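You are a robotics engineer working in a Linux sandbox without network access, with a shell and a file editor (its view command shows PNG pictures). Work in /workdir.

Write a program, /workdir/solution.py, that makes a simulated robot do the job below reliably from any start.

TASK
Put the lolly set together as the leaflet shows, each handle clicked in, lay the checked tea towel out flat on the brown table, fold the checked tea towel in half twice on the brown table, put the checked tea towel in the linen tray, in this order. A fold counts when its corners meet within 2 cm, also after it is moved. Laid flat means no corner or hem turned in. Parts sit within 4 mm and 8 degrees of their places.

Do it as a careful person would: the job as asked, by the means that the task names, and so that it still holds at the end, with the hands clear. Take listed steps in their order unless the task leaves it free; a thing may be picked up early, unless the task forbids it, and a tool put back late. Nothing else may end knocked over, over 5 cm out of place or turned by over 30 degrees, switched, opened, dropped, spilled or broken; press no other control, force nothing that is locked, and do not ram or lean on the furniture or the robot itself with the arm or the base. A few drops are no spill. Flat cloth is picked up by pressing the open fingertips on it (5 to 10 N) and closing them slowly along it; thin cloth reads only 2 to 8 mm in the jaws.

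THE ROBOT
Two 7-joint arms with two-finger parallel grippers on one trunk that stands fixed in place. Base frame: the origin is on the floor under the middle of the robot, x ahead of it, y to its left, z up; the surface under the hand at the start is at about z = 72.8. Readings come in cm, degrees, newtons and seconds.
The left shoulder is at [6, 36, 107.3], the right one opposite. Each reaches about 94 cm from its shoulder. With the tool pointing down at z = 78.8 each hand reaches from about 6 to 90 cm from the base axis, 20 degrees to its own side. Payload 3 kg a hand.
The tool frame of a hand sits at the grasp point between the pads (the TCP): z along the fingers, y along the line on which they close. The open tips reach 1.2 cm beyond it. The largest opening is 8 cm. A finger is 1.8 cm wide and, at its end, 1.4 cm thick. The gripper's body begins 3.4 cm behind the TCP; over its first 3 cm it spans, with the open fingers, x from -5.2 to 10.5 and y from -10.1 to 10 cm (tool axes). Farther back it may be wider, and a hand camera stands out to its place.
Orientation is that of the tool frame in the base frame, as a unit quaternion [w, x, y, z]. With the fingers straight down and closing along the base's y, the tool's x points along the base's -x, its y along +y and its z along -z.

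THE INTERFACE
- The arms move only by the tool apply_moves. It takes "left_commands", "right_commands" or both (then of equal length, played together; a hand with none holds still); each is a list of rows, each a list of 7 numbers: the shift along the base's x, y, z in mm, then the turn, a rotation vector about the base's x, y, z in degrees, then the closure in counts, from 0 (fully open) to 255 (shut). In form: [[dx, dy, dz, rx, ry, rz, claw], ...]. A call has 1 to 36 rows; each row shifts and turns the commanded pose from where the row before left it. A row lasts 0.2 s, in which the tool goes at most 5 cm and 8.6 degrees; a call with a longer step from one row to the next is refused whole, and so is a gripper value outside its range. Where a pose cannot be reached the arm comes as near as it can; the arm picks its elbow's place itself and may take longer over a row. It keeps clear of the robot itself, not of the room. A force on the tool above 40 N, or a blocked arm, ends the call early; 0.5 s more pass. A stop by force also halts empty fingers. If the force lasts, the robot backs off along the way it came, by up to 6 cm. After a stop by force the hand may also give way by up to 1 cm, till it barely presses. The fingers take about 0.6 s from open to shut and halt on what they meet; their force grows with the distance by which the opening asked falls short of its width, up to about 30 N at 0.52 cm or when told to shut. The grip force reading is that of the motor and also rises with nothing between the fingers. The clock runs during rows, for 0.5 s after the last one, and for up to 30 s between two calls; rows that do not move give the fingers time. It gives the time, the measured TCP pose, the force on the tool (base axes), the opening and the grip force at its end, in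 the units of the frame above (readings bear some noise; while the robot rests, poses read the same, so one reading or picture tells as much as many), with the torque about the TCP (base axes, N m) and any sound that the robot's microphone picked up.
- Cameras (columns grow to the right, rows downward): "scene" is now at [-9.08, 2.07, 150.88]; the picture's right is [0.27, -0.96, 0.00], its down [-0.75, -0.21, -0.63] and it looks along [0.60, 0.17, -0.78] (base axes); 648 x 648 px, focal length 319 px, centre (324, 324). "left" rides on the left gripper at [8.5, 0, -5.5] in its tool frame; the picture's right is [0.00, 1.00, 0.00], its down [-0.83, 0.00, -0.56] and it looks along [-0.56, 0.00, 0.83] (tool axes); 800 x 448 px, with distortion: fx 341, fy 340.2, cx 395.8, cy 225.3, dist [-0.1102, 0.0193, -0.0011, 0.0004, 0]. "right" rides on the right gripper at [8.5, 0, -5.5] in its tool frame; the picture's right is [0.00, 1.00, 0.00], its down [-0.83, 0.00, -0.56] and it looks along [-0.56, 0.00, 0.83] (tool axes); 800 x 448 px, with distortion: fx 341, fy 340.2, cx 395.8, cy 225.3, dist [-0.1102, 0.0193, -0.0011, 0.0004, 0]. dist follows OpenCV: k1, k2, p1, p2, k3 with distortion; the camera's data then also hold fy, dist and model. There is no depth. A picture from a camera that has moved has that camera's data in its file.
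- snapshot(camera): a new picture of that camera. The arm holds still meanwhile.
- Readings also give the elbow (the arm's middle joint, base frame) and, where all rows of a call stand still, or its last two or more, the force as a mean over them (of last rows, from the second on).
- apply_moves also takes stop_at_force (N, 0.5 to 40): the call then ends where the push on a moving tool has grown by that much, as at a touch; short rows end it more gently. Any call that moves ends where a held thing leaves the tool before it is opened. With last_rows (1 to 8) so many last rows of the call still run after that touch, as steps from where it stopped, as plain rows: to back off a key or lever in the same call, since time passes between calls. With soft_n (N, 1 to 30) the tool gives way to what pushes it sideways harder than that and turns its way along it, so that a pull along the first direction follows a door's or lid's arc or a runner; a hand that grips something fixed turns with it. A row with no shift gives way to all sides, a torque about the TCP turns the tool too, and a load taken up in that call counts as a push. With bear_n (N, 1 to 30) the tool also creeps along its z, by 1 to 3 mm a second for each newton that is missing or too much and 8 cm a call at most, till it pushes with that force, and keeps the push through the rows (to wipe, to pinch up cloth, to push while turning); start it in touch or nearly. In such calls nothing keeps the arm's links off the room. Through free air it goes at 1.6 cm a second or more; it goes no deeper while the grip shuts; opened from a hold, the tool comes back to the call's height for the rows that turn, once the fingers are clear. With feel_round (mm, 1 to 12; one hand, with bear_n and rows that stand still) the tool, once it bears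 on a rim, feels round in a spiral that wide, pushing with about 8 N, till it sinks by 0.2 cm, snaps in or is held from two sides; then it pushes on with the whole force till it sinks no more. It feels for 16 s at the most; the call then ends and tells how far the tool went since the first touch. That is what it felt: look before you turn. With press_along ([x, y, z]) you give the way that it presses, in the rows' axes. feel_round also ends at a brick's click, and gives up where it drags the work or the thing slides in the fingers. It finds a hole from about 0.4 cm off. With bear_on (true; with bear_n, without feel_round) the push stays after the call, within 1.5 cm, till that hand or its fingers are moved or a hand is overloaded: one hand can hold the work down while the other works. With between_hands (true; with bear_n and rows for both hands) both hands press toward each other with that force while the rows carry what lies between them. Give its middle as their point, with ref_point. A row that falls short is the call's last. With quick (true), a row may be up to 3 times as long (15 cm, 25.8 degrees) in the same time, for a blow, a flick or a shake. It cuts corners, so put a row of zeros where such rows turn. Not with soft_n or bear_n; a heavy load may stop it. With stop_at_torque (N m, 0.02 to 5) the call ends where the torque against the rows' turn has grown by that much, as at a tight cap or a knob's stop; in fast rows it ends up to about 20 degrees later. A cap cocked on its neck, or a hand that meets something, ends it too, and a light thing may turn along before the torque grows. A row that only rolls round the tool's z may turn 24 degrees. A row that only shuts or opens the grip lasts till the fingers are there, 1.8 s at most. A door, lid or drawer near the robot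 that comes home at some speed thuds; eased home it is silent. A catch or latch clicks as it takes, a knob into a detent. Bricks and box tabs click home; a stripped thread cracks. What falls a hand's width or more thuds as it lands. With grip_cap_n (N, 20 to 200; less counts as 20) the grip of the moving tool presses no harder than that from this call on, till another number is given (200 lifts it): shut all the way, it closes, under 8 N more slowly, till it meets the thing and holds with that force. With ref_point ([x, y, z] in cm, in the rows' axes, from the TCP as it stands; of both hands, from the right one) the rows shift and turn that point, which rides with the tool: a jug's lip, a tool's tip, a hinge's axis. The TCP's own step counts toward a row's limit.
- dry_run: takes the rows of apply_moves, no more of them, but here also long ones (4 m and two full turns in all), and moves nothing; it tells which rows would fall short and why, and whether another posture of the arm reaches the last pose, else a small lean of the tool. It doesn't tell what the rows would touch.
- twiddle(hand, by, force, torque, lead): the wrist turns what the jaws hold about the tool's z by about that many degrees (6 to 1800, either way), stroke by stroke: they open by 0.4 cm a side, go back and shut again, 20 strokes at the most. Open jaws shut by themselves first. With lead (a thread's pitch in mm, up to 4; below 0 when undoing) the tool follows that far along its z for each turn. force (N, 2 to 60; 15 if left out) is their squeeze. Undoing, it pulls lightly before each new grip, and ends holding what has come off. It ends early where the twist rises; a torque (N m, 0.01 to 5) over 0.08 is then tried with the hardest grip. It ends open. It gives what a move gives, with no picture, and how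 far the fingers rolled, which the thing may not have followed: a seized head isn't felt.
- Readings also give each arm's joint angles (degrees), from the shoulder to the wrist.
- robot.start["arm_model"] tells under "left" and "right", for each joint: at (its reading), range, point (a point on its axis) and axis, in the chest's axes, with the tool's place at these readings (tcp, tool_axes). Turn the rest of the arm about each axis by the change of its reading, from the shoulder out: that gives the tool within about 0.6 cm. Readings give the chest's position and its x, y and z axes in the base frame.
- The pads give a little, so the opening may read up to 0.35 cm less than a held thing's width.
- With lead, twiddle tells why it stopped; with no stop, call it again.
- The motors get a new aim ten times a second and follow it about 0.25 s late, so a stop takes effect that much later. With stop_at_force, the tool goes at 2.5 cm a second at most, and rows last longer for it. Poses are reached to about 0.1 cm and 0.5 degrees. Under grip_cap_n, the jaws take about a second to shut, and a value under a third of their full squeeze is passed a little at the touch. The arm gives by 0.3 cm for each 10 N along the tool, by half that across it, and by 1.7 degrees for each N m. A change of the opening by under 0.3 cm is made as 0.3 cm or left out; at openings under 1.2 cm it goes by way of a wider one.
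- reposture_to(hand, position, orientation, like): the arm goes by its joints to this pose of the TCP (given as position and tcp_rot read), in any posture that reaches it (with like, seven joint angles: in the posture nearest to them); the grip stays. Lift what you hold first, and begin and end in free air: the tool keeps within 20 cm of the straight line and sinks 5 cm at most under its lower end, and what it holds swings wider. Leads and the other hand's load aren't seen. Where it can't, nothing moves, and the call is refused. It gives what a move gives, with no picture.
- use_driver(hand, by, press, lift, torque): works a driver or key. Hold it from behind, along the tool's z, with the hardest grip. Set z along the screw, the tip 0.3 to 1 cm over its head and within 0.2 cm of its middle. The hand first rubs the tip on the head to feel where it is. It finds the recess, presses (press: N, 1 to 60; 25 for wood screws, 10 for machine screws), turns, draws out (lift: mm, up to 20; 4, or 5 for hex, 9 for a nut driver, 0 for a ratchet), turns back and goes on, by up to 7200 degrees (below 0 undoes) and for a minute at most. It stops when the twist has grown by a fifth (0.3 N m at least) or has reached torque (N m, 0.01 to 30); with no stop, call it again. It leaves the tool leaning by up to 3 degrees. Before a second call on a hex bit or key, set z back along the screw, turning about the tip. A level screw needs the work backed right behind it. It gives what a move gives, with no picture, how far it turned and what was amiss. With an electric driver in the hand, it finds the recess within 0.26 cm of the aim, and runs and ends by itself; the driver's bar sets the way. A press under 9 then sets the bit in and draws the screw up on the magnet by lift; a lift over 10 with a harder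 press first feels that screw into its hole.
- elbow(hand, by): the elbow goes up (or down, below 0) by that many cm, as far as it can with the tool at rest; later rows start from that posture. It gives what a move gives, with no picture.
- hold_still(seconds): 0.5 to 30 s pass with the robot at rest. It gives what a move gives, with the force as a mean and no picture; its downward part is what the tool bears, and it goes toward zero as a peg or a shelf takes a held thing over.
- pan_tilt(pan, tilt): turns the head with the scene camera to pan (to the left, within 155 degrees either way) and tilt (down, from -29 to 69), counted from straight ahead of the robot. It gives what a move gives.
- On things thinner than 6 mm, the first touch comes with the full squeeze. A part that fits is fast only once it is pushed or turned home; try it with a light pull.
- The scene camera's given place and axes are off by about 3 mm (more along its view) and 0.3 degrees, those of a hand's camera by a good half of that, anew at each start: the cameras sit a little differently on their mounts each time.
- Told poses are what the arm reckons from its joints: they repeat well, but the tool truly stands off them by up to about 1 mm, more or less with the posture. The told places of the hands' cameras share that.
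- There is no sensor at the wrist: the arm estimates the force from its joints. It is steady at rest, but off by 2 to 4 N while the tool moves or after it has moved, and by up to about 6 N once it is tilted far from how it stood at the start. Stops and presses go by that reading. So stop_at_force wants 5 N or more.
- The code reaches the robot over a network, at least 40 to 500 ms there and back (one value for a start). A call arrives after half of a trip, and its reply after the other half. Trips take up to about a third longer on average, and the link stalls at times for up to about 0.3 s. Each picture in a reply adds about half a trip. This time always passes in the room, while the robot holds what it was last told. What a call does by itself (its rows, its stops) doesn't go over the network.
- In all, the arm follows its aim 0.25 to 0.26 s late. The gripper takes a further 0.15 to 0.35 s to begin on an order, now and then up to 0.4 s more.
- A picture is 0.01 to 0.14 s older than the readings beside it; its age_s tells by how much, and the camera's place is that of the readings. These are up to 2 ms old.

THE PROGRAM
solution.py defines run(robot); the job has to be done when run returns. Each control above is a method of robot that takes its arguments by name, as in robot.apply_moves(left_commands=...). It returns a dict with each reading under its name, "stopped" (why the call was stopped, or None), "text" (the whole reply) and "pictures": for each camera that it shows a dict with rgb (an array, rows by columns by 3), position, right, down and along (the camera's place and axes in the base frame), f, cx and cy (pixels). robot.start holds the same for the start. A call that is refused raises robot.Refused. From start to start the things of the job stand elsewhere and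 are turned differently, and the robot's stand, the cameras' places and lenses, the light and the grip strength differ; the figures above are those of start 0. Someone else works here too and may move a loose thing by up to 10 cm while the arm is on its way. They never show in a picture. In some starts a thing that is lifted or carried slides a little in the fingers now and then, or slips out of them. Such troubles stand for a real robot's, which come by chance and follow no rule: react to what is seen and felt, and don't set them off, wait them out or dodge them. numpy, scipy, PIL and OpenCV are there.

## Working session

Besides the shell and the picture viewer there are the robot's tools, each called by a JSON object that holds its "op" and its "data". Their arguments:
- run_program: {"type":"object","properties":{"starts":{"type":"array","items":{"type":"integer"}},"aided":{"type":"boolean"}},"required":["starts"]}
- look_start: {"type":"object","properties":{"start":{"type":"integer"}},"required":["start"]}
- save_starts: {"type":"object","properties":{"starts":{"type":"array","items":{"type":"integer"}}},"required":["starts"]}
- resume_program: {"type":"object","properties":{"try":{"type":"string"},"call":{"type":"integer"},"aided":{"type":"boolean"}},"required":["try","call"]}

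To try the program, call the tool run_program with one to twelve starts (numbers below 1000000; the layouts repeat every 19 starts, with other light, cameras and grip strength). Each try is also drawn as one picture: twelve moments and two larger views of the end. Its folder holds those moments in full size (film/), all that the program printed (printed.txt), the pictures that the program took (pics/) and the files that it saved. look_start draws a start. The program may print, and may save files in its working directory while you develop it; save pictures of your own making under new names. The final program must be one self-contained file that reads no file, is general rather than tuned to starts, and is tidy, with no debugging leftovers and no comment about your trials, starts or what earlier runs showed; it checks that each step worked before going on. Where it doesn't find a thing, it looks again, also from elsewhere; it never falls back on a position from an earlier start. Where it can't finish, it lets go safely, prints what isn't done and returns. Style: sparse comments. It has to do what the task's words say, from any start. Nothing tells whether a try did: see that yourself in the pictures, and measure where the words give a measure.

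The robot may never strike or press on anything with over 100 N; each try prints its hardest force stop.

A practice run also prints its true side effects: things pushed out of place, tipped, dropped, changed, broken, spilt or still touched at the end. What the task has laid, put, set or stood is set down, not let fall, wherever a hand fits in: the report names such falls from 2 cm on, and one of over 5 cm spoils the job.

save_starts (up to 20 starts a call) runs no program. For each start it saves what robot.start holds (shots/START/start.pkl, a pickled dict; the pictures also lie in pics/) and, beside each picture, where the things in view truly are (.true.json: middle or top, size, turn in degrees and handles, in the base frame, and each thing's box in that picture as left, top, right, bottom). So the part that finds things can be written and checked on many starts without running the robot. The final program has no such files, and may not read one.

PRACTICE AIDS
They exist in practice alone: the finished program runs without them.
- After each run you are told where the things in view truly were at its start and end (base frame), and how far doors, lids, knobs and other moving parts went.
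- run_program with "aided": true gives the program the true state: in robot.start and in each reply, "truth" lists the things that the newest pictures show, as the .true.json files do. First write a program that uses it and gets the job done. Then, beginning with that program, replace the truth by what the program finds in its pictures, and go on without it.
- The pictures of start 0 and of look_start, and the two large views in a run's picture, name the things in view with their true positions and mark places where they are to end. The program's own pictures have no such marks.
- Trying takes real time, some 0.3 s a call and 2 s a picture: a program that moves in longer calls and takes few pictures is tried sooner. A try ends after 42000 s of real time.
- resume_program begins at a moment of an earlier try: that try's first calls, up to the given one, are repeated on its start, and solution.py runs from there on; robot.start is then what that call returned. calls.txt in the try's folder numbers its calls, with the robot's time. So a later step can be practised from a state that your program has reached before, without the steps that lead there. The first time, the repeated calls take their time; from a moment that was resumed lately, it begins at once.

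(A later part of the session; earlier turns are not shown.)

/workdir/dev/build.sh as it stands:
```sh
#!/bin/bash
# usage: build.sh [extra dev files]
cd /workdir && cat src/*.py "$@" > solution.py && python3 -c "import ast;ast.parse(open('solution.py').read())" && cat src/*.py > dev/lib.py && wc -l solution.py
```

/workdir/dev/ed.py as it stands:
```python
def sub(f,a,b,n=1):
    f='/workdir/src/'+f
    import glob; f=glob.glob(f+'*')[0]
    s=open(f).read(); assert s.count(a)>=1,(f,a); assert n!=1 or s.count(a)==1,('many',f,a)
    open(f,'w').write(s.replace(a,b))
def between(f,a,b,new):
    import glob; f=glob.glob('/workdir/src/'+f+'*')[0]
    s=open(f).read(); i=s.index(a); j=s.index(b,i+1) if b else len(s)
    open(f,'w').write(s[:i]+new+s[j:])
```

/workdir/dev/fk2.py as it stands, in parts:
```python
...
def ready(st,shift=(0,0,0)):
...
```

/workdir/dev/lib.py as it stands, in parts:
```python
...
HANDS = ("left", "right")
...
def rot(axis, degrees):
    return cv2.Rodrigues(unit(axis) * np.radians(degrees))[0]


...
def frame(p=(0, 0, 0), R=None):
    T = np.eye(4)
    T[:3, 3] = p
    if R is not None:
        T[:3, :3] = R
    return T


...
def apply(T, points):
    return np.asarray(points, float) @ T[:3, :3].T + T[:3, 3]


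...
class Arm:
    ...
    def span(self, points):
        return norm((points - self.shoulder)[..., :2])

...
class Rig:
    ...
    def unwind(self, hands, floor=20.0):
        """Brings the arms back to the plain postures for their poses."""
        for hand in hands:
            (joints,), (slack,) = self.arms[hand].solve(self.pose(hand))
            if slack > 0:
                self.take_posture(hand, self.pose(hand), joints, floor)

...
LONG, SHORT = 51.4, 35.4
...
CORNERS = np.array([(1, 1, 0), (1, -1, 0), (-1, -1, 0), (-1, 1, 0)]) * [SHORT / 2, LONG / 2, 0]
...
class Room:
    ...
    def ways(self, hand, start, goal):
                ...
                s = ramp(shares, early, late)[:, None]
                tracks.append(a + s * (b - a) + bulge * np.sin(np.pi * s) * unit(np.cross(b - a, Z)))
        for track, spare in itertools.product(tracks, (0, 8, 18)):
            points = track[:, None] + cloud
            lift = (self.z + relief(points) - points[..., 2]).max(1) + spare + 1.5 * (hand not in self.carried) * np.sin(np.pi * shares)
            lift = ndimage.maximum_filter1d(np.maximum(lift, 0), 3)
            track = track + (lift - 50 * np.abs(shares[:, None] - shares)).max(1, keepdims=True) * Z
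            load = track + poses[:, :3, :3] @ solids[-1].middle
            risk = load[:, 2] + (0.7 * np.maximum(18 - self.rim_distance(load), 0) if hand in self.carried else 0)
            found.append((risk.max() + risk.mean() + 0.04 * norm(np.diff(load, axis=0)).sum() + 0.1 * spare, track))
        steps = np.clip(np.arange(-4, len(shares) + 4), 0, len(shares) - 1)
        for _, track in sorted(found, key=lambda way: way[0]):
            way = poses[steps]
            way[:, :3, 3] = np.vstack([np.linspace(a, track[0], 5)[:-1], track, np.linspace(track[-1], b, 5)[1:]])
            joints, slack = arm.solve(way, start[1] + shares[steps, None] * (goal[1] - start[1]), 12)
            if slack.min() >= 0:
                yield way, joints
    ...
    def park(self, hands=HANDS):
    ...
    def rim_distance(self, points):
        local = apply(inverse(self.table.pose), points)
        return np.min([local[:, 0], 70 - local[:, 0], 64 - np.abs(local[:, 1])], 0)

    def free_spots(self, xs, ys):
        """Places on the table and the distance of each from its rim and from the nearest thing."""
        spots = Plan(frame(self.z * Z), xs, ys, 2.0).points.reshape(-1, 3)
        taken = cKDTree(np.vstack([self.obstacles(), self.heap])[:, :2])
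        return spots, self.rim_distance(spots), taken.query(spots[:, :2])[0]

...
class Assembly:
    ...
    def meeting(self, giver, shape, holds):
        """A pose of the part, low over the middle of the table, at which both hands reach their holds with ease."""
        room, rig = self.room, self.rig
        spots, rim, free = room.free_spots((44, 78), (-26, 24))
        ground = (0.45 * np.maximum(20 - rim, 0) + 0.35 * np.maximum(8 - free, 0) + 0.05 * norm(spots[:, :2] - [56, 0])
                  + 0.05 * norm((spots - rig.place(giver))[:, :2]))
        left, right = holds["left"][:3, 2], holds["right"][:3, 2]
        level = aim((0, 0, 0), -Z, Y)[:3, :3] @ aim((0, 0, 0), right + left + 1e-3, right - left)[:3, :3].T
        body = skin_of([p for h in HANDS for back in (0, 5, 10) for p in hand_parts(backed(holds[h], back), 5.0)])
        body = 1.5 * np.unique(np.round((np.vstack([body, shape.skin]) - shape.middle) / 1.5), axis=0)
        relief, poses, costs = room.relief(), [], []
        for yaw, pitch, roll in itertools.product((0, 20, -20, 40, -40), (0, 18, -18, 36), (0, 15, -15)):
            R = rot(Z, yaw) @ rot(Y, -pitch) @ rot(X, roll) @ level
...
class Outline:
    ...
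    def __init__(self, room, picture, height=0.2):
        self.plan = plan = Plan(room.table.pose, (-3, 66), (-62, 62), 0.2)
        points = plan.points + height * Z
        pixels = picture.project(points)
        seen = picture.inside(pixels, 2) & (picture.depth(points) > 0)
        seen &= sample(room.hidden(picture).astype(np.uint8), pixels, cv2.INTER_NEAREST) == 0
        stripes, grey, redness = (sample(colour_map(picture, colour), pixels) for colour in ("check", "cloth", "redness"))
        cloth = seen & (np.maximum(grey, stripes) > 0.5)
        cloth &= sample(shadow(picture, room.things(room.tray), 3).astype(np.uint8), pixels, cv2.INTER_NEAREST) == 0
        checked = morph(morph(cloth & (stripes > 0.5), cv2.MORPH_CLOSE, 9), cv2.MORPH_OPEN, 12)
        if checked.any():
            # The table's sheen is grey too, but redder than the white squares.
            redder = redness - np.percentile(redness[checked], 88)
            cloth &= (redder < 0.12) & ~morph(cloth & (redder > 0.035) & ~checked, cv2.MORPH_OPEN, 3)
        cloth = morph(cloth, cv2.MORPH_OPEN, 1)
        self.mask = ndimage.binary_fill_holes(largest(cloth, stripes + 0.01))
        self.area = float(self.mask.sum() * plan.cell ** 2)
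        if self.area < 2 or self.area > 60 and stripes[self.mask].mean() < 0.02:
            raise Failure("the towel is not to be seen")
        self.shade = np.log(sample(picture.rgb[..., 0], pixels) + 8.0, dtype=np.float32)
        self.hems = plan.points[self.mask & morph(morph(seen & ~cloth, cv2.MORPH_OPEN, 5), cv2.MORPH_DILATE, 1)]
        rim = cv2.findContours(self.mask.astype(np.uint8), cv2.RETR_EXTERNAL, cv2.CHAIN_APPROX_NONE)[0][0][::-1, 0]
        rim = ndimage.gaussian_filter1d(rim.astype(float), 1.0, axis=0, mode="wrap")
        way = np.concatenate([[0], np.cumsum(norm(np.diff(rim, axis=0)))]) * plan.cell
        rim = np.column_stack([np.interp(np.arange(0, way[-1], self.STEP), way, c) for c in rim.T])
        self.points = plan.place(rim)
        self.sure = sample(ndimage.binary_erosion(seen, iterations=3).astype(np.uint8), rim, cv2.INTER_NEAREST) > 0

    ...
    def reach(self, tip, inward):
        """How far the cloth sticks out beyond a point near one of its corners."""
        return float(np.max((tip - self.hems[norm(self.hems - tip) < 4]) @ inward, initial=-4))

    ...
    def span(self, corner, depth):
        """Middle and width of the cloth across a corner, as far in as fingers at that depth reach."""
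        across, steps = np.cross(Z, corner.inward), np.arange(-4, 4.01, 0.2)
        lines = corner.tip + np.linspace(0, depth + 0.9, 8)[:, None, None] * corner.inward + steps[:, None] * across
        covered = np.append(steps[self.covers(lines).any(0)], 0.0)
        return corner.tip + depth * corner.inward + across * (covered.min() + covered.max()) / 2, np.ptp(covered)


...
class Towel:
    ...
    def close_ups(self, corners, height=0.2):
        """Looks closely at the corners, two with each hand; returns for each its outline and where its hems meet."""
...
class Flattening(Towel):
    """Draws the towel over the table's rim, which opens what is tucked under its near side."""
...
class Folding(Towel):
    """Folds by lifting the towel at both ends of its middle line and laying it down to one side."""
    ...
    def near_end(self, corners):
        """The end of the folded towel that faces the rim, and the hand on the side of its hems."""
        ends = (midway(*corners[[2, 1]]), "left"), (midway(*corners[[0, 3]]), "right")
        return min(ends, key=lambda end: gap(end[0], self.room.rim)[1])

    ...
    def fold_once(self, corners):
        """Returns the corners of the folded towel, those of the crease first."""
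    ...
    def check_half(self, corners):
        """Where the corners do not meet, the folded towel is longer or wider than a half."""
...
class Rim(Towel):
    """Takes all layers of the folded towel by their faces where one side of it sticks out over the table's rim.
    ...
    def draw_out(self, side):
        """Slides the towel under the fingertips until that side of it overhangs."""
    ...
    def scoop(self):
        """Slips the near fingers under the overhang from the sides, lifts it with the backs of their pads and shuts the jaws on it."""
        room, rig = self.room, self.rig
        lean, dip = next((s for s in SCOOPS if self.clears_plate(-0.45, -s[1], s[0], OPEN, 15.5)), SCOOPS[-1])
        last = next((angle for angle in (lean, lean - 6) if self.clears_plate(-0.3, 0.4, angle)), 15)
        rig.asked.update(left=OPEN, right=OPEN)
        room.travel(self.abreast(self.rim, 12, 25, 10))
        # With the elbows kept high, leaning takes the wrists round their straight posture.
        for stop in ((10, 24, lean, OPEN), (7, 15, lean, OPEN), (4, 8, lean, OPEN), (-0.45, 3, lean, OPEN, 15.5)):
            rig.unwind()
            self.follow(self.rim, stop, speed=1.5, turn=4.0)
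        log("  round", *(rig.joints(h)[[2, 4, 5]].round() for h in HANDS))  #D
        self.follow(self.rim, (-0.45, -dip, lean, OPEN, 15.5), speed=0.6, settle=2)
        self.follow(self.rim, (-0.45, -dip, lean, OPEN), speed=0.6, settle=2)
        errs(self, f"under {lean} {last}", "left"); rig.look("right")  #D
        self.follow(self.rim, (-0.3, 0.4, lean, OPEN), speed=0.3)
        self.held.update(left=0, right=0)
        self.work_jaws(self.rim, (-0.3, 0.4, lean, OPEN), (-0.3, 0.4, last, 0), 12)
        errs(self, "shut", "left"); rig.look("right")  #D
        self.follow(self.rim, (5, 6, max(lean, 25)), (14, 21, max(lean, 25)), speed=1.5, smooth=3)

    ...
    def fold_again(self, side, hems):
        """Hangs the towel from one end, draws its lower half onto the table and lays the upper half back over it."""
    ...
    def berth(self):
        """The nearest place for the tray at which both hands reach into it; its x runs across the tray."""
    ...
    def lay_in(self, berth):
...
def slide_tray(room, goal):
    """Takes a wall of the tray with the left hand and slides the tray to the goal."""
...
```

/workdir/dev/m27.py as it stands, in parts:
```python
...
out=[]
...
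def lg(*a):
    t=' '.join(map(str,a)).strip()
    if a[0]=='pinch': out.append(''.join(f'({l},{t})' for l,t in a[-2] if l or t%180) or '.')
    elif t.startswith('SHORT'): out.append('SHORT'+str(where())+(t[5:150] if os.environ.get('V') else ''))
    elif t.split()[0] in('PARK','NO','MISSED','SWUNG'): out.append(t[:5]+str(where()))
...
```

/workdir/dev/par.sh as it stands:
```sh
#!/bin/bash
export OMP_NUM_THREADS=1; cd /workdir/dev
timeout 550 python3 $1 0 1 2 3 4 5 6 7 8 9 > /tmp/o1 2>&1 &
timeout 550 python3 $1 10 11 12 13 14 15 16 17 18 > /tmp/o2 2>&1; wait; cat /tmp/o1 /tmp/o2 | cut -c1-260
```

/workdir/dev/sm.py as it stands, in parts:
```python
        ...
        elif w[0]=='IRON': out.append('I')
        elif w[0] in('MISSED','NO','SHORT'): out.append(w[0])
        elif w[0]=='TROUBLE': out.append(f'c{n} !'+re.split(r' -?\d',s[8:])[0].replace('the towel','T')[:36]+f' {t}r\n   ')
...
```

View /workdir/dev/a.png

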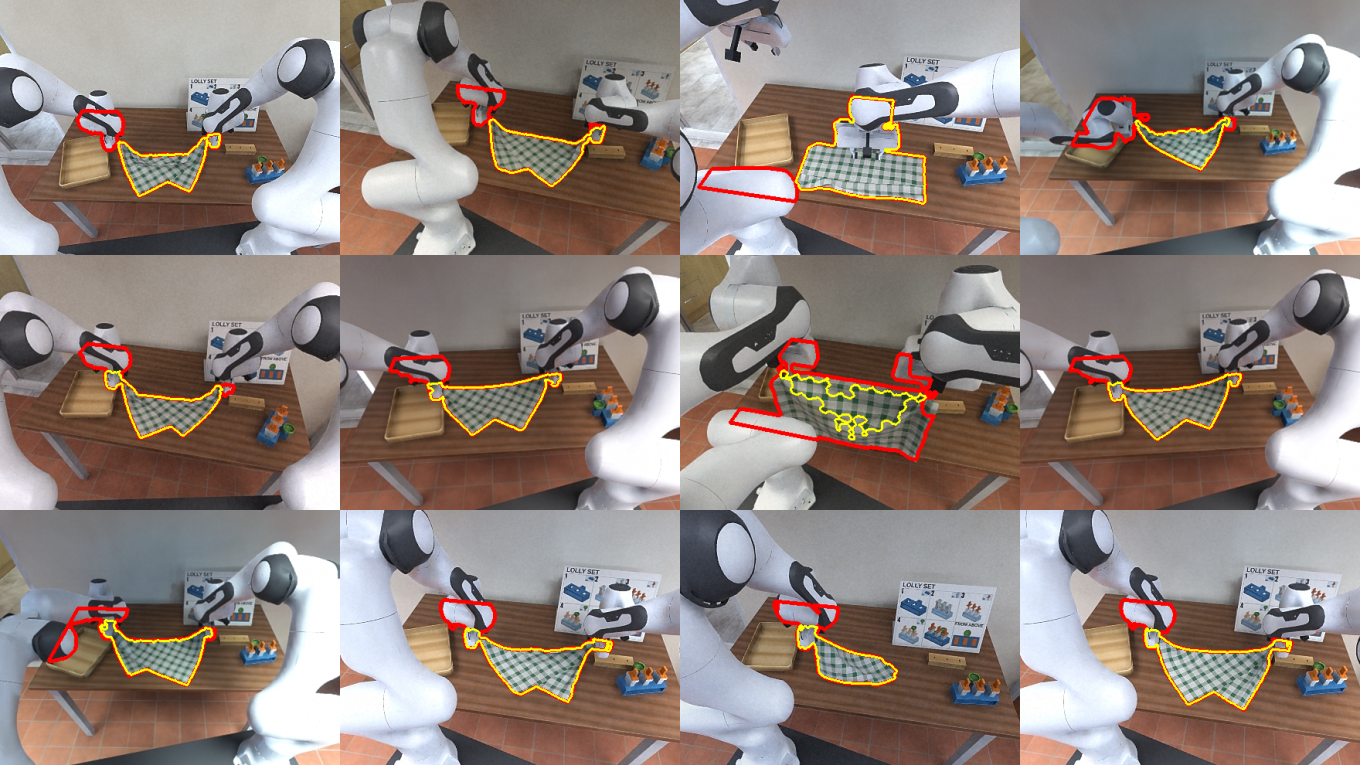

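```bash
cd /workdir/dev && cat > e.py <<'E'
from ed import *
sub('30','if checked.any():','if picture.camera in HANDS and checked.any():')
sub('35','rig.unwind()','rig.unwind(HANDS)')
E
python3 e.py && ./build.sh; cat > m28.py <<'E'
from m27 import *
import m27
Rim.check_packet=lambda *a:None
def lg2(*a):
    if a[0]=='  round': out.append('r'+' '.join('%d,%d'%tuple(q[1:]) for q in a[1:]))
    elif a[0]=='place': out.append('p%d'%a[-1])
    else: lg(*a)
lib.log=lg2
for st in map(int,sys.argv[1:]):
    room=ready(st,eval(os.environ.get('SH','(0,0,0)'))); S=Folding(room); R=Rim(room); out.clear(); t0=time.time(); rig=room.rig; r0=rig.robot.rep; home=room.tray.pose
    try:
        _,c=Flattening(room).close_ups(apply(S.site,CORNERS+(S.near+SHORT/2)*X))
        side,hm=S.near_end(S.check_half(S.fold_once(c))); side=R.fold_again(side,hm); R.draw_out(side); b=R.berth(); room.park(); slide_tray(room,b@frame(R=rot(Z,90)))
        R.lay_in(b); room.park(); slide_tray(room,home)
    except Failure as e: out.append(str(e)+str([f.name+str(f.lineno) for f in traceback.extract_tb(e.__traceback__)][1:]))
    print(st,*out,'rep',rig.robot.rep-r0,round(time.time()-t0),flush=True)
E
./par.sh m28.py; cat ../src/20_grasps.py | head -90; grep -E "TROUBLE|stock|ASSEM|put down" ../runs/115_start54/log.txt | sed -n '1,200p' | cut -c1-170 | awk '!s[substr($0,index($0,"]"),40)]++' | tail -14
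```

```text
2935 solution.py
0 p-45 . r-123,36 -140,27 r-123,36 -140,27 rep 16 31
1 p72 (12,0)(12,0) r-141,22 -129,32 r-140,24 -129,31 rep 15 32
2 p-75 . r-130,32 -132,31 r-130,32 -132,31 rep 21 32
3 p-57 (12,0) r-125,36 -142,26 r-125,36 -140,28 rep 13 29
4 p69 . r-141,28 -120,38 r-140,30 -120,38 rep 20 29
5 p78 . r-131,13 -117,22 r-129,16 -117,22 rep 20 29
6 p-63 . r-120,36 -137,28 r-120,36 -137,29 rep 15 19
7 p72 (12,0) r-139,24 -129,32 r-140,23 -129,31 rep 18 21
8 p-75 . SHORT['fold_once'] r-131,33 -130,34 r-131,33 -130,34 SWUNG['park'] SWUNG['park'] rep 30 32
9 p-75 . r-123,16 -121,19 r-123,17 -122,17 rep 22 30
10 p-60 (12,0) r-141,35 -127,22 r-141,35 -127,22 rep 16 21
11 p-60 . r-116,36 -140,27 r-116,36 -139,27 rep 16 32
12 p72 (12,0) r-140,21 -129,31 r-139,22 -129,33 rep 19 22
13 p-60 (12,0) r-130,31 -136,28 r-130,33 -136,28 rep 7 31
14 p75 (12,0) r-140,24 -128,33 r-141,22 -128,33 rep 20 19
15 p69 (12,0)(12,0) SHORT['fold_once'] r-141,24 -127,34 r-142,22 -127,33 rep 22 31
16 p84 (12,0) r-152,25 -117,36 r-151,25 -117,36 rep 17 31
17 p-60 (12,0) r-127,34 -139,26 r-127,34 -138,27 rep 12 19
18 p72 (12,0) r-140,24 -127,33 r-140,24 -127,33 rep 14 22
# ---------------------------------------------------------------- ways to hold the parts

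class Grasp:
    """The tool's pose in a part's frame, the width between the jaws, and how much it is disliked."""

    def __init__(self, pose, width, cost, skew=0.0):
        self.pose, self.width, self.cost = pose, width, cost
        self.span = (width + 1.8 * abs(np.sin(np.radians(skew)))) / np.cos(np.radians(skew))
        self.opening = min(self.span + 2 * JAW_ROOM, OPEN)


def grasps(shape, spot, approach, closing, width, tilts=(0,), cost=0.0, skews=(0,)):
    """All grasps that put the middle of the pads on `spot`, with the camera on either side."""
    found = []
    for tilt, skew, side, turn in itertools.product(tilts, skews, (1, -1), symmetries(shape)):
        jaws = rot(approach, skew) @ closing
        along = rot(jaws, tilt) @ approach
        pose = turn @ backed(aim(spot, along, side * np.cross(jaws, along)), 0.3)
        found.append(Grasp(pose, width, cost + (abs(abs(tilt) - abs(tilts[0])) + abs(skew)) / 100, skew))
    return found


def all_round(shape, spot, closing, width):
    return [g for tilt in range(0, 360, 20) for g in grasps(shape, spot, rot(closing, tilt) @ Z, closing, width, cost=0.5)]


def symmetries(shape):
    return [frame(R=rot(Z, turn)) for turn in range(0, 360, 20 if shape is FUNNEL else 180)]


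FAN = (0, 15, -15, 30, -30)
PICKS = {
    MOULD: (grasps(MOULD, (0, 0, 2.0), Z, X, 2.0, (0, 15, 30, 45))
            + grasps(MOULD, (0, 0, 2.0), Z, Y, 4.0, (0, 15, 30, 45), 0.1)
            + grasps(MOULD, (0, 0, 2.2), X, Y, 4.0, FAN, 0.2)
            + grasps(MOULD, (0, 0, 6.8), X, Y, 4.7, FAN, 0.3)
            + grasps(MOULD, (0, -1.2, 2.6), Y, X, 2.0, FAN, 0.2)
            + grasps(MOULD, (0, 0, 6.9), -Z, X, 2.7, (0, 15, 30))
            + grasps(MOULD, (0, 0, 6.9), -Z, Y, 4.7, (0, 15, 30), 0.1)),
    HANDLE: (grasps(HANDLE, (-0.3, 0, 7.1), X, Y, 2.2, FAN + (45, 58))
             + grasps(HANDLE, (-0.3, 0, 5.25), X, Y, 4.64, FAN + (45, 58), 0.15)
             + grasps(HANDLE, (0, 0, 2.2), X, Y, 1.0, FAN + (40,), 0.5)
             + grasps(HANDLE, (0, -0.3, 7.1), Y, X, 0.9, FAN)),
    FUNNEL: (grasps(FUNNEL, (0, 0, 4.1), Z, X, 4.25, (40, 46))
             + grasps(FUNNEL, (0, 0, 1.0), Z, X, 1.1, (45, 25), 0.4)
             + grasps(FUNNEL, (0, 0, 4.9), Y, X, 4.25, (0, 20, -20, -40), 0.1)),
}
SHIFTS = {
    MOULD: (PICKS[MOULD] + grasps(MOULD, (0, 0, 1.2), Z, X, 2.0, (0, 20, 40), 0.2, (25, -25))
            + grasps(MOULD, (0, 0, 3.6), X, Z, 7.2, FAN, 0.9)
            + [g for spot, closing, width in (((0, 0, 2.2), Y, 4.0), ((0, 0, 4.6), Y, 4.0), ((0.6, 0, 6.8), Y, 4.7),
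                                              ((0, 1.2, 2.2), X, 2.0), ((0, 1.2, 4.6), X, 2.0), ((0, 1.6, 6.8), X, 2.7))
               for g in all_round(MOULD, spot, closing, width)]),
    HANDLE: (PICKS[HANDLE] + grasps(HANDLE, (0, 0, 1.6), X, Y, 1.0, FAN, 0.3, (30, -30))
             + grasps(HANDLE, (-1.75, 0, 5.24), X, Z, 0.3, FAN, 0.8, (0, 25, -25))
             + [g for z, closing, width in ((7.3, X, 0.9), (7.3, Y, 2.2), (5.25, X, 2.66), (5.25, Y, 4.64), (1.8, X, 0.3))
                for g in all_round(HANDLE, (0, 0, z), closing, width)]),
    FUNNEL: PICKS[FUNNEL] + all_round(FUNNEL, (0, 0, 0.9), X, 1.1) + all_round(FUNNEL, (0, 0, 4.9), X, 4.25),
    STAND: (grasps(STAND, (7.5, 0, 3.3), -Z, Y, 7.2, (38, 44, 50, 56, 62))
            + grasps(STAND, (0, 5.9, 2.4), -Z, -X, 2.8, (50, 56, 62), 0.3)[::2]),
}
RELAYS = {
    MOULD: (grasps(MOULD, (0, -1.0, 4.5), Y, X, 2.0, (0, 10, -10))
            + grasps(MOULD, (0, -0.7, 2.6), Y, X, 2.0, (30, 60), 0.1)),
    HANDLE: (grasps(HANDLE, (0, 0, 2.2), Y, X, 0.3, (25, 10, 50, 70))
             + grasps(HANDLE, (-0.5, 0, 5.1), X, Y, 4.64, (-30, -45), 0.4)),
    FUNNEL: (grasps(FUNNEL, (0, 0, 1.1), Y, X, 1.1, (15, 5, 40, 65))
             + grasps(FUNNEL, (0, -0.2, 4.7), Y, X, 4.25, (45,), 0.4)),
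}
SETTINGS = {
    MOULD: grasps(MOULD, (0, 0, 6.9), -Z, X, 2.7) + grasps(MOULD, (0, 0, 6.9), -Z, Y, 4.7, cost=0.4),
    HANDLE: grasps(HANDLE, (0, 0, 6.5), -Z, X, 0.9) + grasps(HANDLE, (0, 0, 6.5), -Z, Y, 2.2, cost=0.4),
    FUNNEL: [g for g in grasps(FUNNEL, (0, 0, 5.0), -Z, X, 4.25, (14,)) if g.pose[2, 0] < 0],
}


def hand_gap(first, first_width, second, second_width):
    """Least room between two hands on one part, each coming and going with its jaws a little open."""
    room = 2.0
    for still, held, moving, width in ((first, first_width, second, second_width),
                                       (second, second_width, first, first_width)):
        points = skin_of(hand_parts(moving, width + 2 * JAW_ROOM))
        room = clearance(hand_parts(still, held), np.vstack([points, points - 1.5 * moving[:3, 2]]), room)
    return room


[23 39s 52r] stock [] s[ 55.2 -24.2]0 b[ 65.5 -34.7]0 f[ 42.3 -15. ]180 h[ 72.3 -13.7]106 h[ 55.  -50.6]106 h[ 70.4 -42.1]106 m[ 51.2 -36.3]180 m[ 38.5 -33.4]180 m[ 40.9 
[76 159s 225r] TROUBLE a move was stopped: stopped in row 20 (left hand): the held thing left the tool; the commanded pose is now the measured one
[89 181s 248r] stock [0] s[ 55.2 -24.1]0 b[ 65.5 -34.6]0 f[ 42.3 -15. ]180 h[ 72.3 -13.7]106 h[ 55.  -50.6]106 h[ 70.3 -42.1]106 m[ 64.1 -11.4]86 m[ 38.5 -33.3]180 73.57
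[239 523s 785r] TROUBLE a handle has to be put down where there is more room
[245 537s 802r]   put down right [ 44.96 -40.35  76.02] [ 44.93 -40.34  75.8 ] [ 0.14  0.24 -0.96]
[256 553s 823r] stock [4, 3, 2, 1, 0] s[ 55.3 -24.2]0 b[ 65.5 -34.7]0 f[ 42.3 -15. ]180 h[ 44.1 -42. ]106 73.57
[278 594s 866r] stock [4, 3, 2, 1, 0] s[ 55.3 -24.1]0 b[ 65.5 -34.6]0 f[ 42.3 -15. ]180 h[ 43.9 -41.1]106 73.57
[309 661s 948r] TROUBLE no handle is within reach
```

```bash
cd /workdir && awk -F'[][ ]' '$2>=279 && $2<=330' runs/115_start54/log.txt | cut -c1-190 | head -24; ls runs/115_start54 | head -20 | tr '\n' ' '; sed -n 36,83p src/12_models.py
```

```text
[280 600s 871r]   pick look 0.99 [-0.16 -0.06 -0.01]
[282 605s 876r]   pick look 0.92 [-0.14 -0.01 -0.07]
[284 609s 879r]   closed right 2.13 2.2 [ 1.3 -0.8  2.5]
[285 610s 882r]   meet right 0.0 [76.   -4.    6.57] rim 33 [ 0.   -0.27  2.07] [0.   0.91 0.42]
[285 610s 882r]     high right 6.6 9.5
[290 624s 903r]   watch right 0.78 [ 0.08 -0.02 -0.13] [-0.34 -0.05 -0.03]
[293 630s 909r]   closed left 0.26 0.3 [-0.4  2.1 -2.2]
[295 634s 917r]   meet left 0.0 [76.   -4.    6.83] rim 34 [0.  0.  6.8] [ 0.  0. -1.]
[295 634s 917r]     high left 7.6 8.8
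[296 639s 924r] TROUBLE a move was stopped: stopped in row 14 (left hand): the held thing left the tool; the commanded pose is now the measured one
[309 661s 947r] stock [4, 3, 2, 1, 0] s[ 55.3 -24.2]0 b[ 65.5 -34.6]0 f[ 42.3 -15. ]180 h[87.9 -5.9]106 73.57
[309 661s 947r]   lean 4 0.35
[309 661s 947r]   lean 3 0.82
[309 661s 947r]   lean 2 1.79
[309 661s 948r] TROUBLE no handle is within reach
[321 680s 968r] stock [4, 3, 2, 1, 0] s[ 55.3 -24.2]0 b[ 65.5 -34.7]0 f[ 42.3 -15. ]180 h[87.9 -5.9]106 73.57
[321 680s 968r]   lean 4 0.39
[321 680s 968r]   lean 3 0.77
[321 680s 968r]   lean 2 1.68
[321 680s 968r] TROUBLE no handle is within reach
calls.txt film film.png log.txt notes.pkl pics printed.txt room23.pkl room256.pkl room278.pkl room309.pkl room321.pkl room333.pkl room345.pkl room357.pkl room369.pkl room381.pkl room394.pkl room406.pkl room418.pkl TRAY_FLOOR = 0.6
JAW_ROOM = 0.7

SEATS = ([(MOULD, frame((x, 0, 0.8))) for x in (-5.6, 0, 5.6)]
         + [(HANDLE, frame((x, 0, 2.95))) for x in (-5.6, 0, 5.6)]
         + [(FUNNEL, frame((0, 5.4, 1.65)))])
DEPTHS = {MOULD: 3.4, HANDLE: 5.05, FUNNEL: 2.55}

PAD = Shape("pad", "black", [Hull([(s * x, y, z) for s in (-1, 1) for y in (0.0, 1.02)
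                                   for x, z in ((0.8, -0.56), (0.8, 0.95), (0.7, 1.14), (0.52, 1.22))])])
FINGER = Shape("finger", "pale",
               [box((-0.88, 0, -0.58), (0.88, 1.42, TIP)),
                Hull([(s * x, y, z) for s in (-1, 1) for x, y, z in (
                    (0.9, 0.9, -0.5), (0.9, 1.6, -0.5), (1.05, 2.65, -2.5), (1.05, 1.5, -4.0), (1.05, 2.65, -4.0))])])
GRIPPER = Shape("gripper", "pale",
                [taper((-3.4, 3.9, 20.0), (-5.0, 4.2, 20.5), (-10.0, 4.8, 20.2)),
                 box((-5.2, -1.8, -7.6), (-2.0, 1.8, -4.5)),
                 Hull([(x, y, z) for y in (-1.1, 1.1) for x, z in ((7.6, -6.1), (9.35, -4.9), (10.6, -6.7), (8.8, -7.9))]),
                 Hull([(x, y, z + dz) for y in (-0.5, 0.5) for dz in (-0.6, 0.6) for x, z in ((2, -8.8), (8.5, -6.7))]),
                 rounded(9.2, 9.2, 2.7, -10.0, -28.0)], grain=1.0)
BALL = Shape("ball", "pale", [turned(*((ARM_RADIUS * np.sin(a), 2.1 * ARM_RADIUS * np.cos(a)) for a in (-1.2, -0.4, 0.4, 1.2)))],
             grain=9.0)


def fingers(tool, opening, shape=FINGER):
    return [Thing(shape, tool @ frame(R=rot(Z, turn)) @ frame(opening / 2 * Y)) for turn in (0, 180)]


def hand_parts(tool, opening):
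    return fingers(tool, opening) + [Thing(GRIPPER, tool)]


def clearance(parts, points, enough=3.0):
    """Distance between solids and a cloud of points, up to `enough`."""
    for part in parts:
        local = apply(inverse(part.pose), points)
        for hull in part.shape.hulls:
            reach = max(enough, 0.0)
            near = ((local > hull.corners.min(0) - reach) & (local < hull.corners.max(0) + reach)).all(1)
            if near.any():
                enough = min(enough, float(hull.distance(local[near]).min()))
    return enough


def skin_of(things):
    return np.vstack([t.skin for t in things])
```

```bash
cd /workdir/dev && cat > e.py <<'E'
from ed import *
sub('18','''    def free_spots(self, xs, ys):''','''    def run_off(self, points):
        """How far a part that falls there may skid and still lie on the table within reach."""
        return np.minimum(self.rim_distance(points), 92 - np.min([arm.span(points) for arm in self.rig.arms.values()], 0))

    def free_spots(self, xs, ys):''')
sub('18','18 - self.rim_distance(load)','18 - self.run_off(load)')
sub('22','''        spots, rim, free = room.free_spots((44, 78), (-26, 24))
        ground = (0.45 * np.maximum(20 - rim, 0) +''','''        spots, _, free = room.free_spots((44, 78), (-26, 24))
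        ground = (0.45 * np.maximum(20 - room.run_off(spots), 0) +''')
sub('01','[6000]','[5000]')
E
python3 e.py && ./build.sh; sed -i "s/elif w\[0\] in('MISSED','NO','SHORT')/elif w[0] in('MISSED','NO','SHORT','SWUNG','REFUSED')/" sm.py
```

```text
2939 solution.py
```

{"op": "run_program", "data": {"starts": [58,60,61,63,64,65,68,69,72,73,74,75], "aided": true}}

```text
start 58: the program ran to its end; ended at 2546 s after 1091 calls; force stops 4, the hardest at 40 N; side effects: du towel is still touched; picture: runs/117_start58/film.png
truly, at the start (base frame, cm): 
truly, at the end (base frame, cm): lolly stand middle [53.8, -44.3, 75.2], turned -87.0 degrees; filling funnel middle [57.5, -44.0, 77.4], turned -4.0 degrees; lolly mould middle [51.8, -38.9, 77.5], turned 93.0 degrees; lolly mould middle [52.2, -44.4, 77.5], turned 93.0 degrees; lolly mould middle [52.5, -50.0, 77.5], turned 94.0 degrees; lolly handle middle [52.5, -50.0, 80.4], turned 93.0 degrees; lolly handle middle [52.2, -44.4, 80.4], turned 93.0 degrees; lolly handle middle [51.8, -38.9, 80.4], turned 93.0 degrees; checked tea towel middle [71.3, 45.3, 74.2], its own corners [[58.2, 50.8, 74.7], [58.4, 50.7, 74.4], [57.6, 50.5, 74.0], [58.0, 50.5, 74.7]], 23% lying open; brown table top [77.3, -0.9, 73.1], turned -99.0 degrees; tray top [71.4, 45.5, 73.7], turned -80.0 degrees; linen tray middle [71.4, 45.5, 74.8], turned -80.0 degrees
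EXC TimeoutError()

start 60: the program ran to its end; ended at 2892 s after 1151 calls; force stops 7, the hardest at 40 N; side effects: du towel is still touched; picture: runs/117_start60/film.png
truly, at the start (base frame, cm): lolly stand middle [67.9, -26.6, 75.8], turned -85.0 degrees; filling funnel middle [55.9, -13.8, 76.4], turned -75.0 degrees; lolly mould middle [54.3, -26.3, 77.3], turned -84.0 degrees; lolly mould middle [56.4, -32.3, 77.3], turned -75.0 degrees; lolly mould middle [56.4, -39.9, 77.3], turned -77.0 degrees; lolly handle middle [66.4, -0.7, 75.3], turned 158.0 degrees; lolly handle middle [65.3, -45.5, 75.3], turned 132.0 degrees; lolly handle middle [75.9, -11.3, 75.3], turned -178.0 degrees; checked tea towel middle [59.1, 16.1, 76.0], its own corners [[51.9, 11.7, 74.6], [59.7, 4.4, 73.8], [69.8, 25.5, 73.8], [51.7, 22.0, 76.4]], 21% lying open; brown table top [76.7, 12.7, 73.7], turned -79.0 degrees; tray top [58.3, 57.0, 74.3], turned -96.0 degrees; drying block middle [80.8, -25.7, 75.2], turned -79.0 degrees
truly, at the end (base frame, cm): lolly stand middle [69.5, -33.1, 75.8], turned -85.0 degrees; filling funnel middle [73.2, -32.7, 78.0], turned 50.0 degrees; lolly mould middle [67.4, -27.6, 78.1], turned 95.0 degrees; lolly mould middle [68.3, -38.8, 78.1], turned -85.0 degrees; lolly mould middle [67.9, -33.1, 78.1], turned -85.0 degrees; lolly handle middle [67.4, -27.6, 81.0], turned 95.0 degrees; lolly handle middle [68.3, -38.8, 81.0], turned 95.0 degrees; lolly handle middle [67.9, -33.1, 81.0], turned 94.0 degrees; checked tea towel middle [67.9, -11.4, 115.2], its own corners [[74.0, -15.8, 88.2], [65.2, -14.2, 121.2], [67.4, -10.1, 141.2], [70.5, -12.3, 110.6]], 9% lying open; brown table top [76.7, 12.7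, 73.7], turned -79.0 degrees; tray top [58.3, 57.0, 74.3], turned -96.0 degrees
EXC TimeoutError()

start 61: the program ran to its end; ended at 2323 s after 956 calls; force stops 2, the hardest at 40 N; side effects: du towel is still touched; picture: runs/117_start61/film.png
truly, at the start (base frame, cm): 
truly, at the end (base frame, cm): lolly stand middle [43.8, -48.0, 75.9], turned 141.0 degrees; filling funnel middle [41.5, -50.9, 78.1], turned -7.0 degrees; lolly mould middle [44.8, -46.8, 78.2], turned 142.0 degrees; lolly mould middle [40.4, -43.3, 78.2], turned -39.0 degrees; lolly mould middle [49.1, -50.3, 78.2], turned 141.0 degrees; lolly handle middle [44.8, -46.8, 81.1], turned -39.0 degrees; lolly handle middle [49.1, -50.3, 81.1], turned -39.0 degrees; lolly handle middle [40.4, -43.3, 81.1], turned -38.0 degrees; checked tea towel middle [60.1, -1.7, 74.5], its own corners [[39.8, -25.4, 73.9], [71.4, -27.9, 79.5], [77.1, 21.1, 78.2], [47.9, 25.7, 74.5]], 91% lying open; brown table top [72.4, -1.0, 73.8], turned -103.0 degrees; tray top [70.5, 37.9, 74.4], turned -90.0 degrees; drying block middle [60.6, -37.8, 75.3], turned -103.0 degrees; lolly set leaflet middle [85.8, -41.6, 87.1], turned -96.0 degrees; linen tray middle [70.5, 37.9, 75.5], turned -90.0 degrees
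EXC TimeoutError()

start 63: the program ran to its end; ended at 2675 s after 1122 calls; force stops 2, the hardest at 40 N; side effects: none; picture: runs/117_start63/film.png
truly, at the start (base frame, cm): 
truly, at the end (base frame, cm): lolly stand middle [61.0, -23.2, 75.7], turned -61.0 degrees; filling funnel middle [64.3, -21.3, 77.9], turned 109.0 degrees; lolly mould middle [62.4, -28.9, 78.0], turned -61.0 degrees; lolly mould middle [59.7, -24.0, 78.0], turned -61.0 degrees; lolly mould middle [56.9, -19.1, 78.0], turned 119.0 degrees; lolly handle middle [59.7, -24.0, 80.9], turned -61.0 degrees; lolly handle middle [56.9, -19.1, 80.9], turned 119.0 degrees; lolly handle middle [62.4, -28.9, 80.9], turned -61.0 degrees; checked tea towel middle [53.9, 20.2, 73.7], its own corners [[64.1, 49.6, 74.2], [30.3, 40.2, 73.7], [44.3, -9.2, 74.3], [75.3, 1.6, 74.6]], 99% lying open; brown table top [65.4, 26.1, 73.6], turned -77.0 degrees; tray top [44.5, 67.3, 74.2], turned -54.0 degrees; lolly set leaflet middle [95.1, -1.6, 86.8], turned -79.0 degrees; drying block middle [70.6, -12.2, 75.1], turned -77.0 degrees
EXC TimeoutError()

start 64: the program ran to its end; ended at 2480 s after 1041 calls; force stops 3, the hardest at 43 N; side effects: du towel is still touched; picture: runs/117_start64/film.png
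truly, at the start (base frame, cm): 
truly, at the end (base frame, cm): lolly stand middle [52.1, -58.7, 75.9], turned -100.0 degrees; filling funnel middle [55.8, -59.3, 78.1], turned -110.0 degrees; lolly mould middle [49.6, -63.9, 78.2], turned -100.0 degrees; lolly mould middle [51.5, -52.9, 78.2], turned 80.0 degrees; lolly mould middle [50.6, -58.4, 78.2], turned -100.0 degrees; lolly handle middle [49.6, -63.9, 81.1], turned -100.0 degrees; lolly handle middle [51.5, -52.9, 81.1], turned -100.0 degrees; lolly handle middle [50.6, -58.4, 81.1], turned -100.0 degrees; checked tea towel middle [54.3, -8.8, 74.2], its own corners [[41.1, -33.3, 75.8], [66.4, -32.2, 75.2], [69.4, 16.6, 73.9], [46.2, 16.5, 73.9]], 70% lying open; brown table top [75.5, -14.9, 73.8], turned -100.0 degrees; tray top [71.7, 30.3, 74.4], turned -99.0 degrees; drying block middle [65.5, -52.2, 75.3], turned -100.0 degrees
EXC TimeoutError()

start 65: the program ran to its end; ended at 2600 s after 965 calls; force stops 11, the hardest at 49 N; side effects: none; picture: runs/117_start65/film.png
truly, at the start (base frame, cm): 
truly, at the end (base frame, cm): lolly stand middle [55.1, -49.0, 75.1], turned 74.0 degrees; filling funnel middle [51.5, -47.9, 77.3], turned 110.0 degrees; lolly mould middle [56.6, -49.4, 77.4], turned 75.0 degrees; lolly mould middle [55.1, -54.8, 77.4], turned 74.0 degrees; lolly mould middle [58.2, -44.0, 77.4], turned 75.0 degrees; lolly handle middle [56.6, -49.4, 80.3], turned 75.0 degrees; lolly handle middle [58.2, -44.0, 80.3], turned 74.0 degrees; lolly handle middle [55.1, -54.8, 80.3], turned 74.0 degrees; checked tea towel middle [59.6, -4.4, 73.4], its own corners [[77.5, 20.1, 73.4], [43.2, 20.4, 73.1], [44.9, -30.5, 73.1], [75.8,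 -22.0, 73.1]], 90% lying open; brown table top [71.0, -3.6, 73.0], turned -90.0 degrees; tray top [59.3, 40.4, 73.6], turned -93.0 degrees; linen tray middle [59.3, 40.4, 74.7], turned -93.0 degrees
EXC TimeoutError()

start 68: the program ran to its end; ended at 2890 s after 1195 calls; force stops 3, the hardest at 40 N; side effects: du towel is still touched; picture: runs/117_start68/film.png
truly, at the start (base frame, cm): 
truly, at the end (base frame, cm): lolly stand middle [64.8, -33.2, 74.9], turned -71.0 degrees; lolly mould middle [65.0, -39.0, 77.2], turned -71.0 degrees; checked tea towel middle [59.3, 10.5, 73.5], its own corners [[47.2, -15.0, 74.1], [78.4, -8.0, 74.3], [71.6, 37.3, 72.9], [44.9, 27.4, 73.5]], 72% lying open; brown table top [67.2, 19.1, 72.8], turned -76.0 degrees; tray top [52.0, 59.5, 73.4], turned -103.0 degrees; drying block middle [72.9, -19.5, 74.3], turned -77.0 degrees; linen tray middle [52.0, 59.5, 74.5], turned -103.0 degrees; lolly set leaflet middle [90.2, -13.1, 86.0], turned -69.0 degrees
EXC TimeoutError()

start 69: the program ran to its end; ended at 2251 s after 899 calls; force stops 3, the hardest at 40 N; side effects: du towel is still touched; picture: runs/117_start69/film.png
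truly, at the start (base frame, cm): lolly stand middle [54.6, -48.9, 76.0], turned -92.0 degrees; filling funnel middle [46.9, -25.5, 76.6], turned -81.0 degrees; lolly mould middle [54.1, -29.7, 77.5], turned -94.0 degrees; lolly mould middle [42.5, -43.4, 77.5], turned -106.0 degrees; lolly mould middle [40.8, -54.7, 77.5], turned -67.0 degrees; lolly handle middle [49.8, -66.2, 75.5], turned 57.0 degrees; lolly handle middle [68.7, -27.7, 75.5], turned 33.0 degrees; lolly handle middle [71.3, -66.3, 75.5], turned -37.0 degrees; checked tea towel middle [65.9, -8.3, 76.0], its own corners [[58.9, -14.6, 74.0], [69.7, -19.7, 77.2], [72.1, 2.3, 74.0], [63.0, -4.1, 78.7]], 24% lying open; brown table top [78.6, -14.6, 73.9], turned -102.0 degrees; tray top [74.7, 31.3, 74.5], turned -121.0 degrees; drying block middle [67.5, -51.6, 75.4], turned -102.0 degrees
truly, at the end (base frame, cm): lolly stand middle [51.0, -56.9, 76.0], turned -93.0 degrees; filling funnel middle [54.8, -57.0, 78.2], turned 43.0 degrees; lolly mould middle [49.6, -51.1, 78.3], turned 87.0 degrees; lolly mould middle [49.4, -56.8, 78.3], turned -93.0 degrees; lolly handle middle [49.6, -51.1, 81.2], turned 87.0 degrees; checked tea towel middle [70.5, 11.2, 78.6], its own corners [[67.1, 1.1, 74.7], [69.6, 25.9, 81.6], [58.8, 6.2, 76.2], [68.7, -8.2, 74.0]], 30% lying open; brown table top [78.6, -14.6, 73.9], turned -102.0 degrees; tray top [74.0, 30.8, 74.5], turned -122.0 degrees; linen tray middle [74.0, 30.8, 75.6], turned -122.0 degrees; drying block middle [67.5, -51.6, 75.4], turned -102.0 degrees
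EXC TimeoutError()

start 72: the program ran to its end; ended at 2597 s after 1144 calls; force stops 1, the hardest at 40 N; side effects: du towel is still touched; picture: runs/117_start72/film.png
truly, at the start (base frame, cm): lolly stand middle [44.8, -32.7, 75.8], turned -114.0 degrees; filling funnel middle [36.2, -13.8, 76.4], turned -112.0 degrees; lolly mould middle [34.8, -28.3, 77.3], turned -105.0 degrees; lolly mould middle [38.3, -47.5, 77.3], turned -118.0 degrees; lolly mould middle [30.1, -32.2, 77.3], turned -111.0 degrees; lolly handle middle [51.0, -18.3, 75.3], turned 177.0 degrees; lolly handle middle [64.5, -26.3, 75.3], turned 101.0 degrees; lolly handle middle [53.8, -56.0, 75.3], turned -44.0 degrees; checked tea towel middle [62.6, 3.8, 75.8], its own corners [[55.2, -3.2, 73.8], [66.7, -9.8, 76.9], [70.1, 15.1, 73.8], [55.5, 19.3, 73.8]], 29% lying open; brown table top [68.3, -4.1, 73.7], turned -103.0 degrees; tray top [63.0, 37.1, 74.3], turned -88.0 degrees; drying block middle [56.0, -40.8, 75.2], turned -103.0 degrees; lolly set leaflet middle [79.6, -41.9, 87.0], turned -104.0 degrees
truly, at the end (base frame, cm): lolly stand middle [44.9, -50.6, 75.8], turned -114.0 degrees; filling funnel middle [48.3, -52.2, 78.0], turned -14.0 degrees; lolly mould middle [43.4, -49.9, 78.1], turned 66.0 degrees; lolly mould middle [45.8, -44.8, 78.1], turned 66.0 degrees; lolly mould middle [41.2, -55.0, 78.1], turned 66.0 degrees; lolly handle middle [41.2, -55.0, 81.0], turned 65.0 degrees; lolly handle middle [43.4, -49.9, 81.0], turned 66.0 degrees; lolly handle middle [45.8, -44.8, 81.0], turned 66.0 degrees; checked tea towel middle [58.4, 16.2, 84.7], its own corners [[61.6, 11.3, 73.8], [57.0, -9.1, 75.4], [65.1, 29.8, 79.1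], [61.3, 28.2, 110.7]], 27% lying open; brown table top [68.3, -4.1, 73.7], turned -103.0 degrees; tray top [63.7, 37.1, 74.3], turned -87.0 degrees; linen tray middle [63.7, 37.1, 75.5], turned -87.0 degrees; drying block middle [56.0, -40.8, 75.2], turned -103.0 degrees; lolly set leaflet middle [79.7, -41.9, 87.0], turned -104.0 degrees
EXC TimeoutError()

start 73: the program ran to its end; ended at 2560 s after 1031 calls; force stops 1, the hardest at 40 N; side effects: du towel is still touched; picture: runs/117_start73/film.png
truly, at the start (base frame, cm): 
truly, at the end (base frame, cm): lolly stand middle [49.3, -42.2, 75.5], turned 84.0 degrees; filling funnel middle [45.6, -41.7, 77.7], turned 109.0 degrees; lolly mould middle [50.4, -47.9, 77.8], turned 84.0 degrees; lolly mould middle [50.9, -42.3, 77.8], turned 84.0 degrees; lolly handle middle [50.9, -42.3, 80.7], turned 84.0 degrees; lolly handle middle [50.4, -47.9, 80.7], turned 84.0 degrees; checked tea towel middle [51.6, -6.4, 74.0], its own corners [[42.6, -17.1, 77.7], [41.1, -17.2, 73.5], [40.8, -14.8, 74.2], [42.9, -17.1, 76.9]], 26% lying open; brown table top [78.6, 1.7, 73.4], turned -105.0 degrees; drying block middle [65.4, -34.6, 74.9], turned -105.0 degrees
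EXC TimeoutError()

start 74: the program ran to its end; ended at 2391 s after 1020 calls; force stops 0; side effects: du towel is still touched; picture: runs/117_start74/film.png
truly, at the start (base frame, cm): 
truly, at the end (base frame, cm): lolly stand middle [64.1, -28.6, 74.8], turned -83.0 degrees; lolly mould middle [62.4, -28.8, 77.1], turned 97.0 degrees; lolly mould middle [63.2, -34.3, 77.1], turned -83.0 degrees; lolly handle middle [63.2, -34.3, 80.0], turned -83.0 degrees; checked tea towel middle [57.3, 19.7, 72.9], its own corners [[43.8, -8.2, 73.1], [77.9, 0.8, 72.8], [71.1, 46.6, 74.3], [38.8, 42.3, 73.5]], 95% lying open; brown table top [71.2, 21.7, 72.7], turned -81.0 degrees; tray top [54.9, 60.5, 73.3], turned -69.0 degrees; linen tray middle [54.9, 60.5, 74.5], turned -69.0 degrees
EXC TimeoutError()

start 75: the program ran to its end; ended at 2468 s after 953 calls; force stops 1, the hardest at 40 N; side effects: none; picture: runs/117_start75/film.png
truly, at the start (base frame, cm): 
truly, at the end (base frame, cm): lolly stand middle [41.2, -59.2, 75.3], turned -12.0 degrees; filling funnel middle [42.0, -55.5, 77.5], turned -61.0 degrees; lolly mould middle [35.5, -59.6, 77.6], turned -12.0 degrees; lolly mould middle [46.3, -61.9, 77.6], turned -12.0 degrees; lolly mould middle [40.9, -60.8, 77.6], turned 168.0 degrees; lolly handle middle [46.3, -61.9, 80.5], turned -11.0 degrees; lolly handle middle [40.9, -60.8, 80.5], turned -12.0 degrees; lolly handle middle [35.5, -59.6, 80.5], turned -11.0 degrees; checked tea towel middle [57.2, -17.2, 73.3], its own corners [[37.2, -41.3, 73.8], [72.6, -44.1, 73.3], [77.1, 6.8, 73.4], [42.7, 10.0, 73.4]], 100% lying open; brown table top [71.2, -17.7, 73.2], turned -101.0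 degrees; tray top [67.1, 23.0, 73.8], turned -94.0 degrees
EXC TimeoutError()
```

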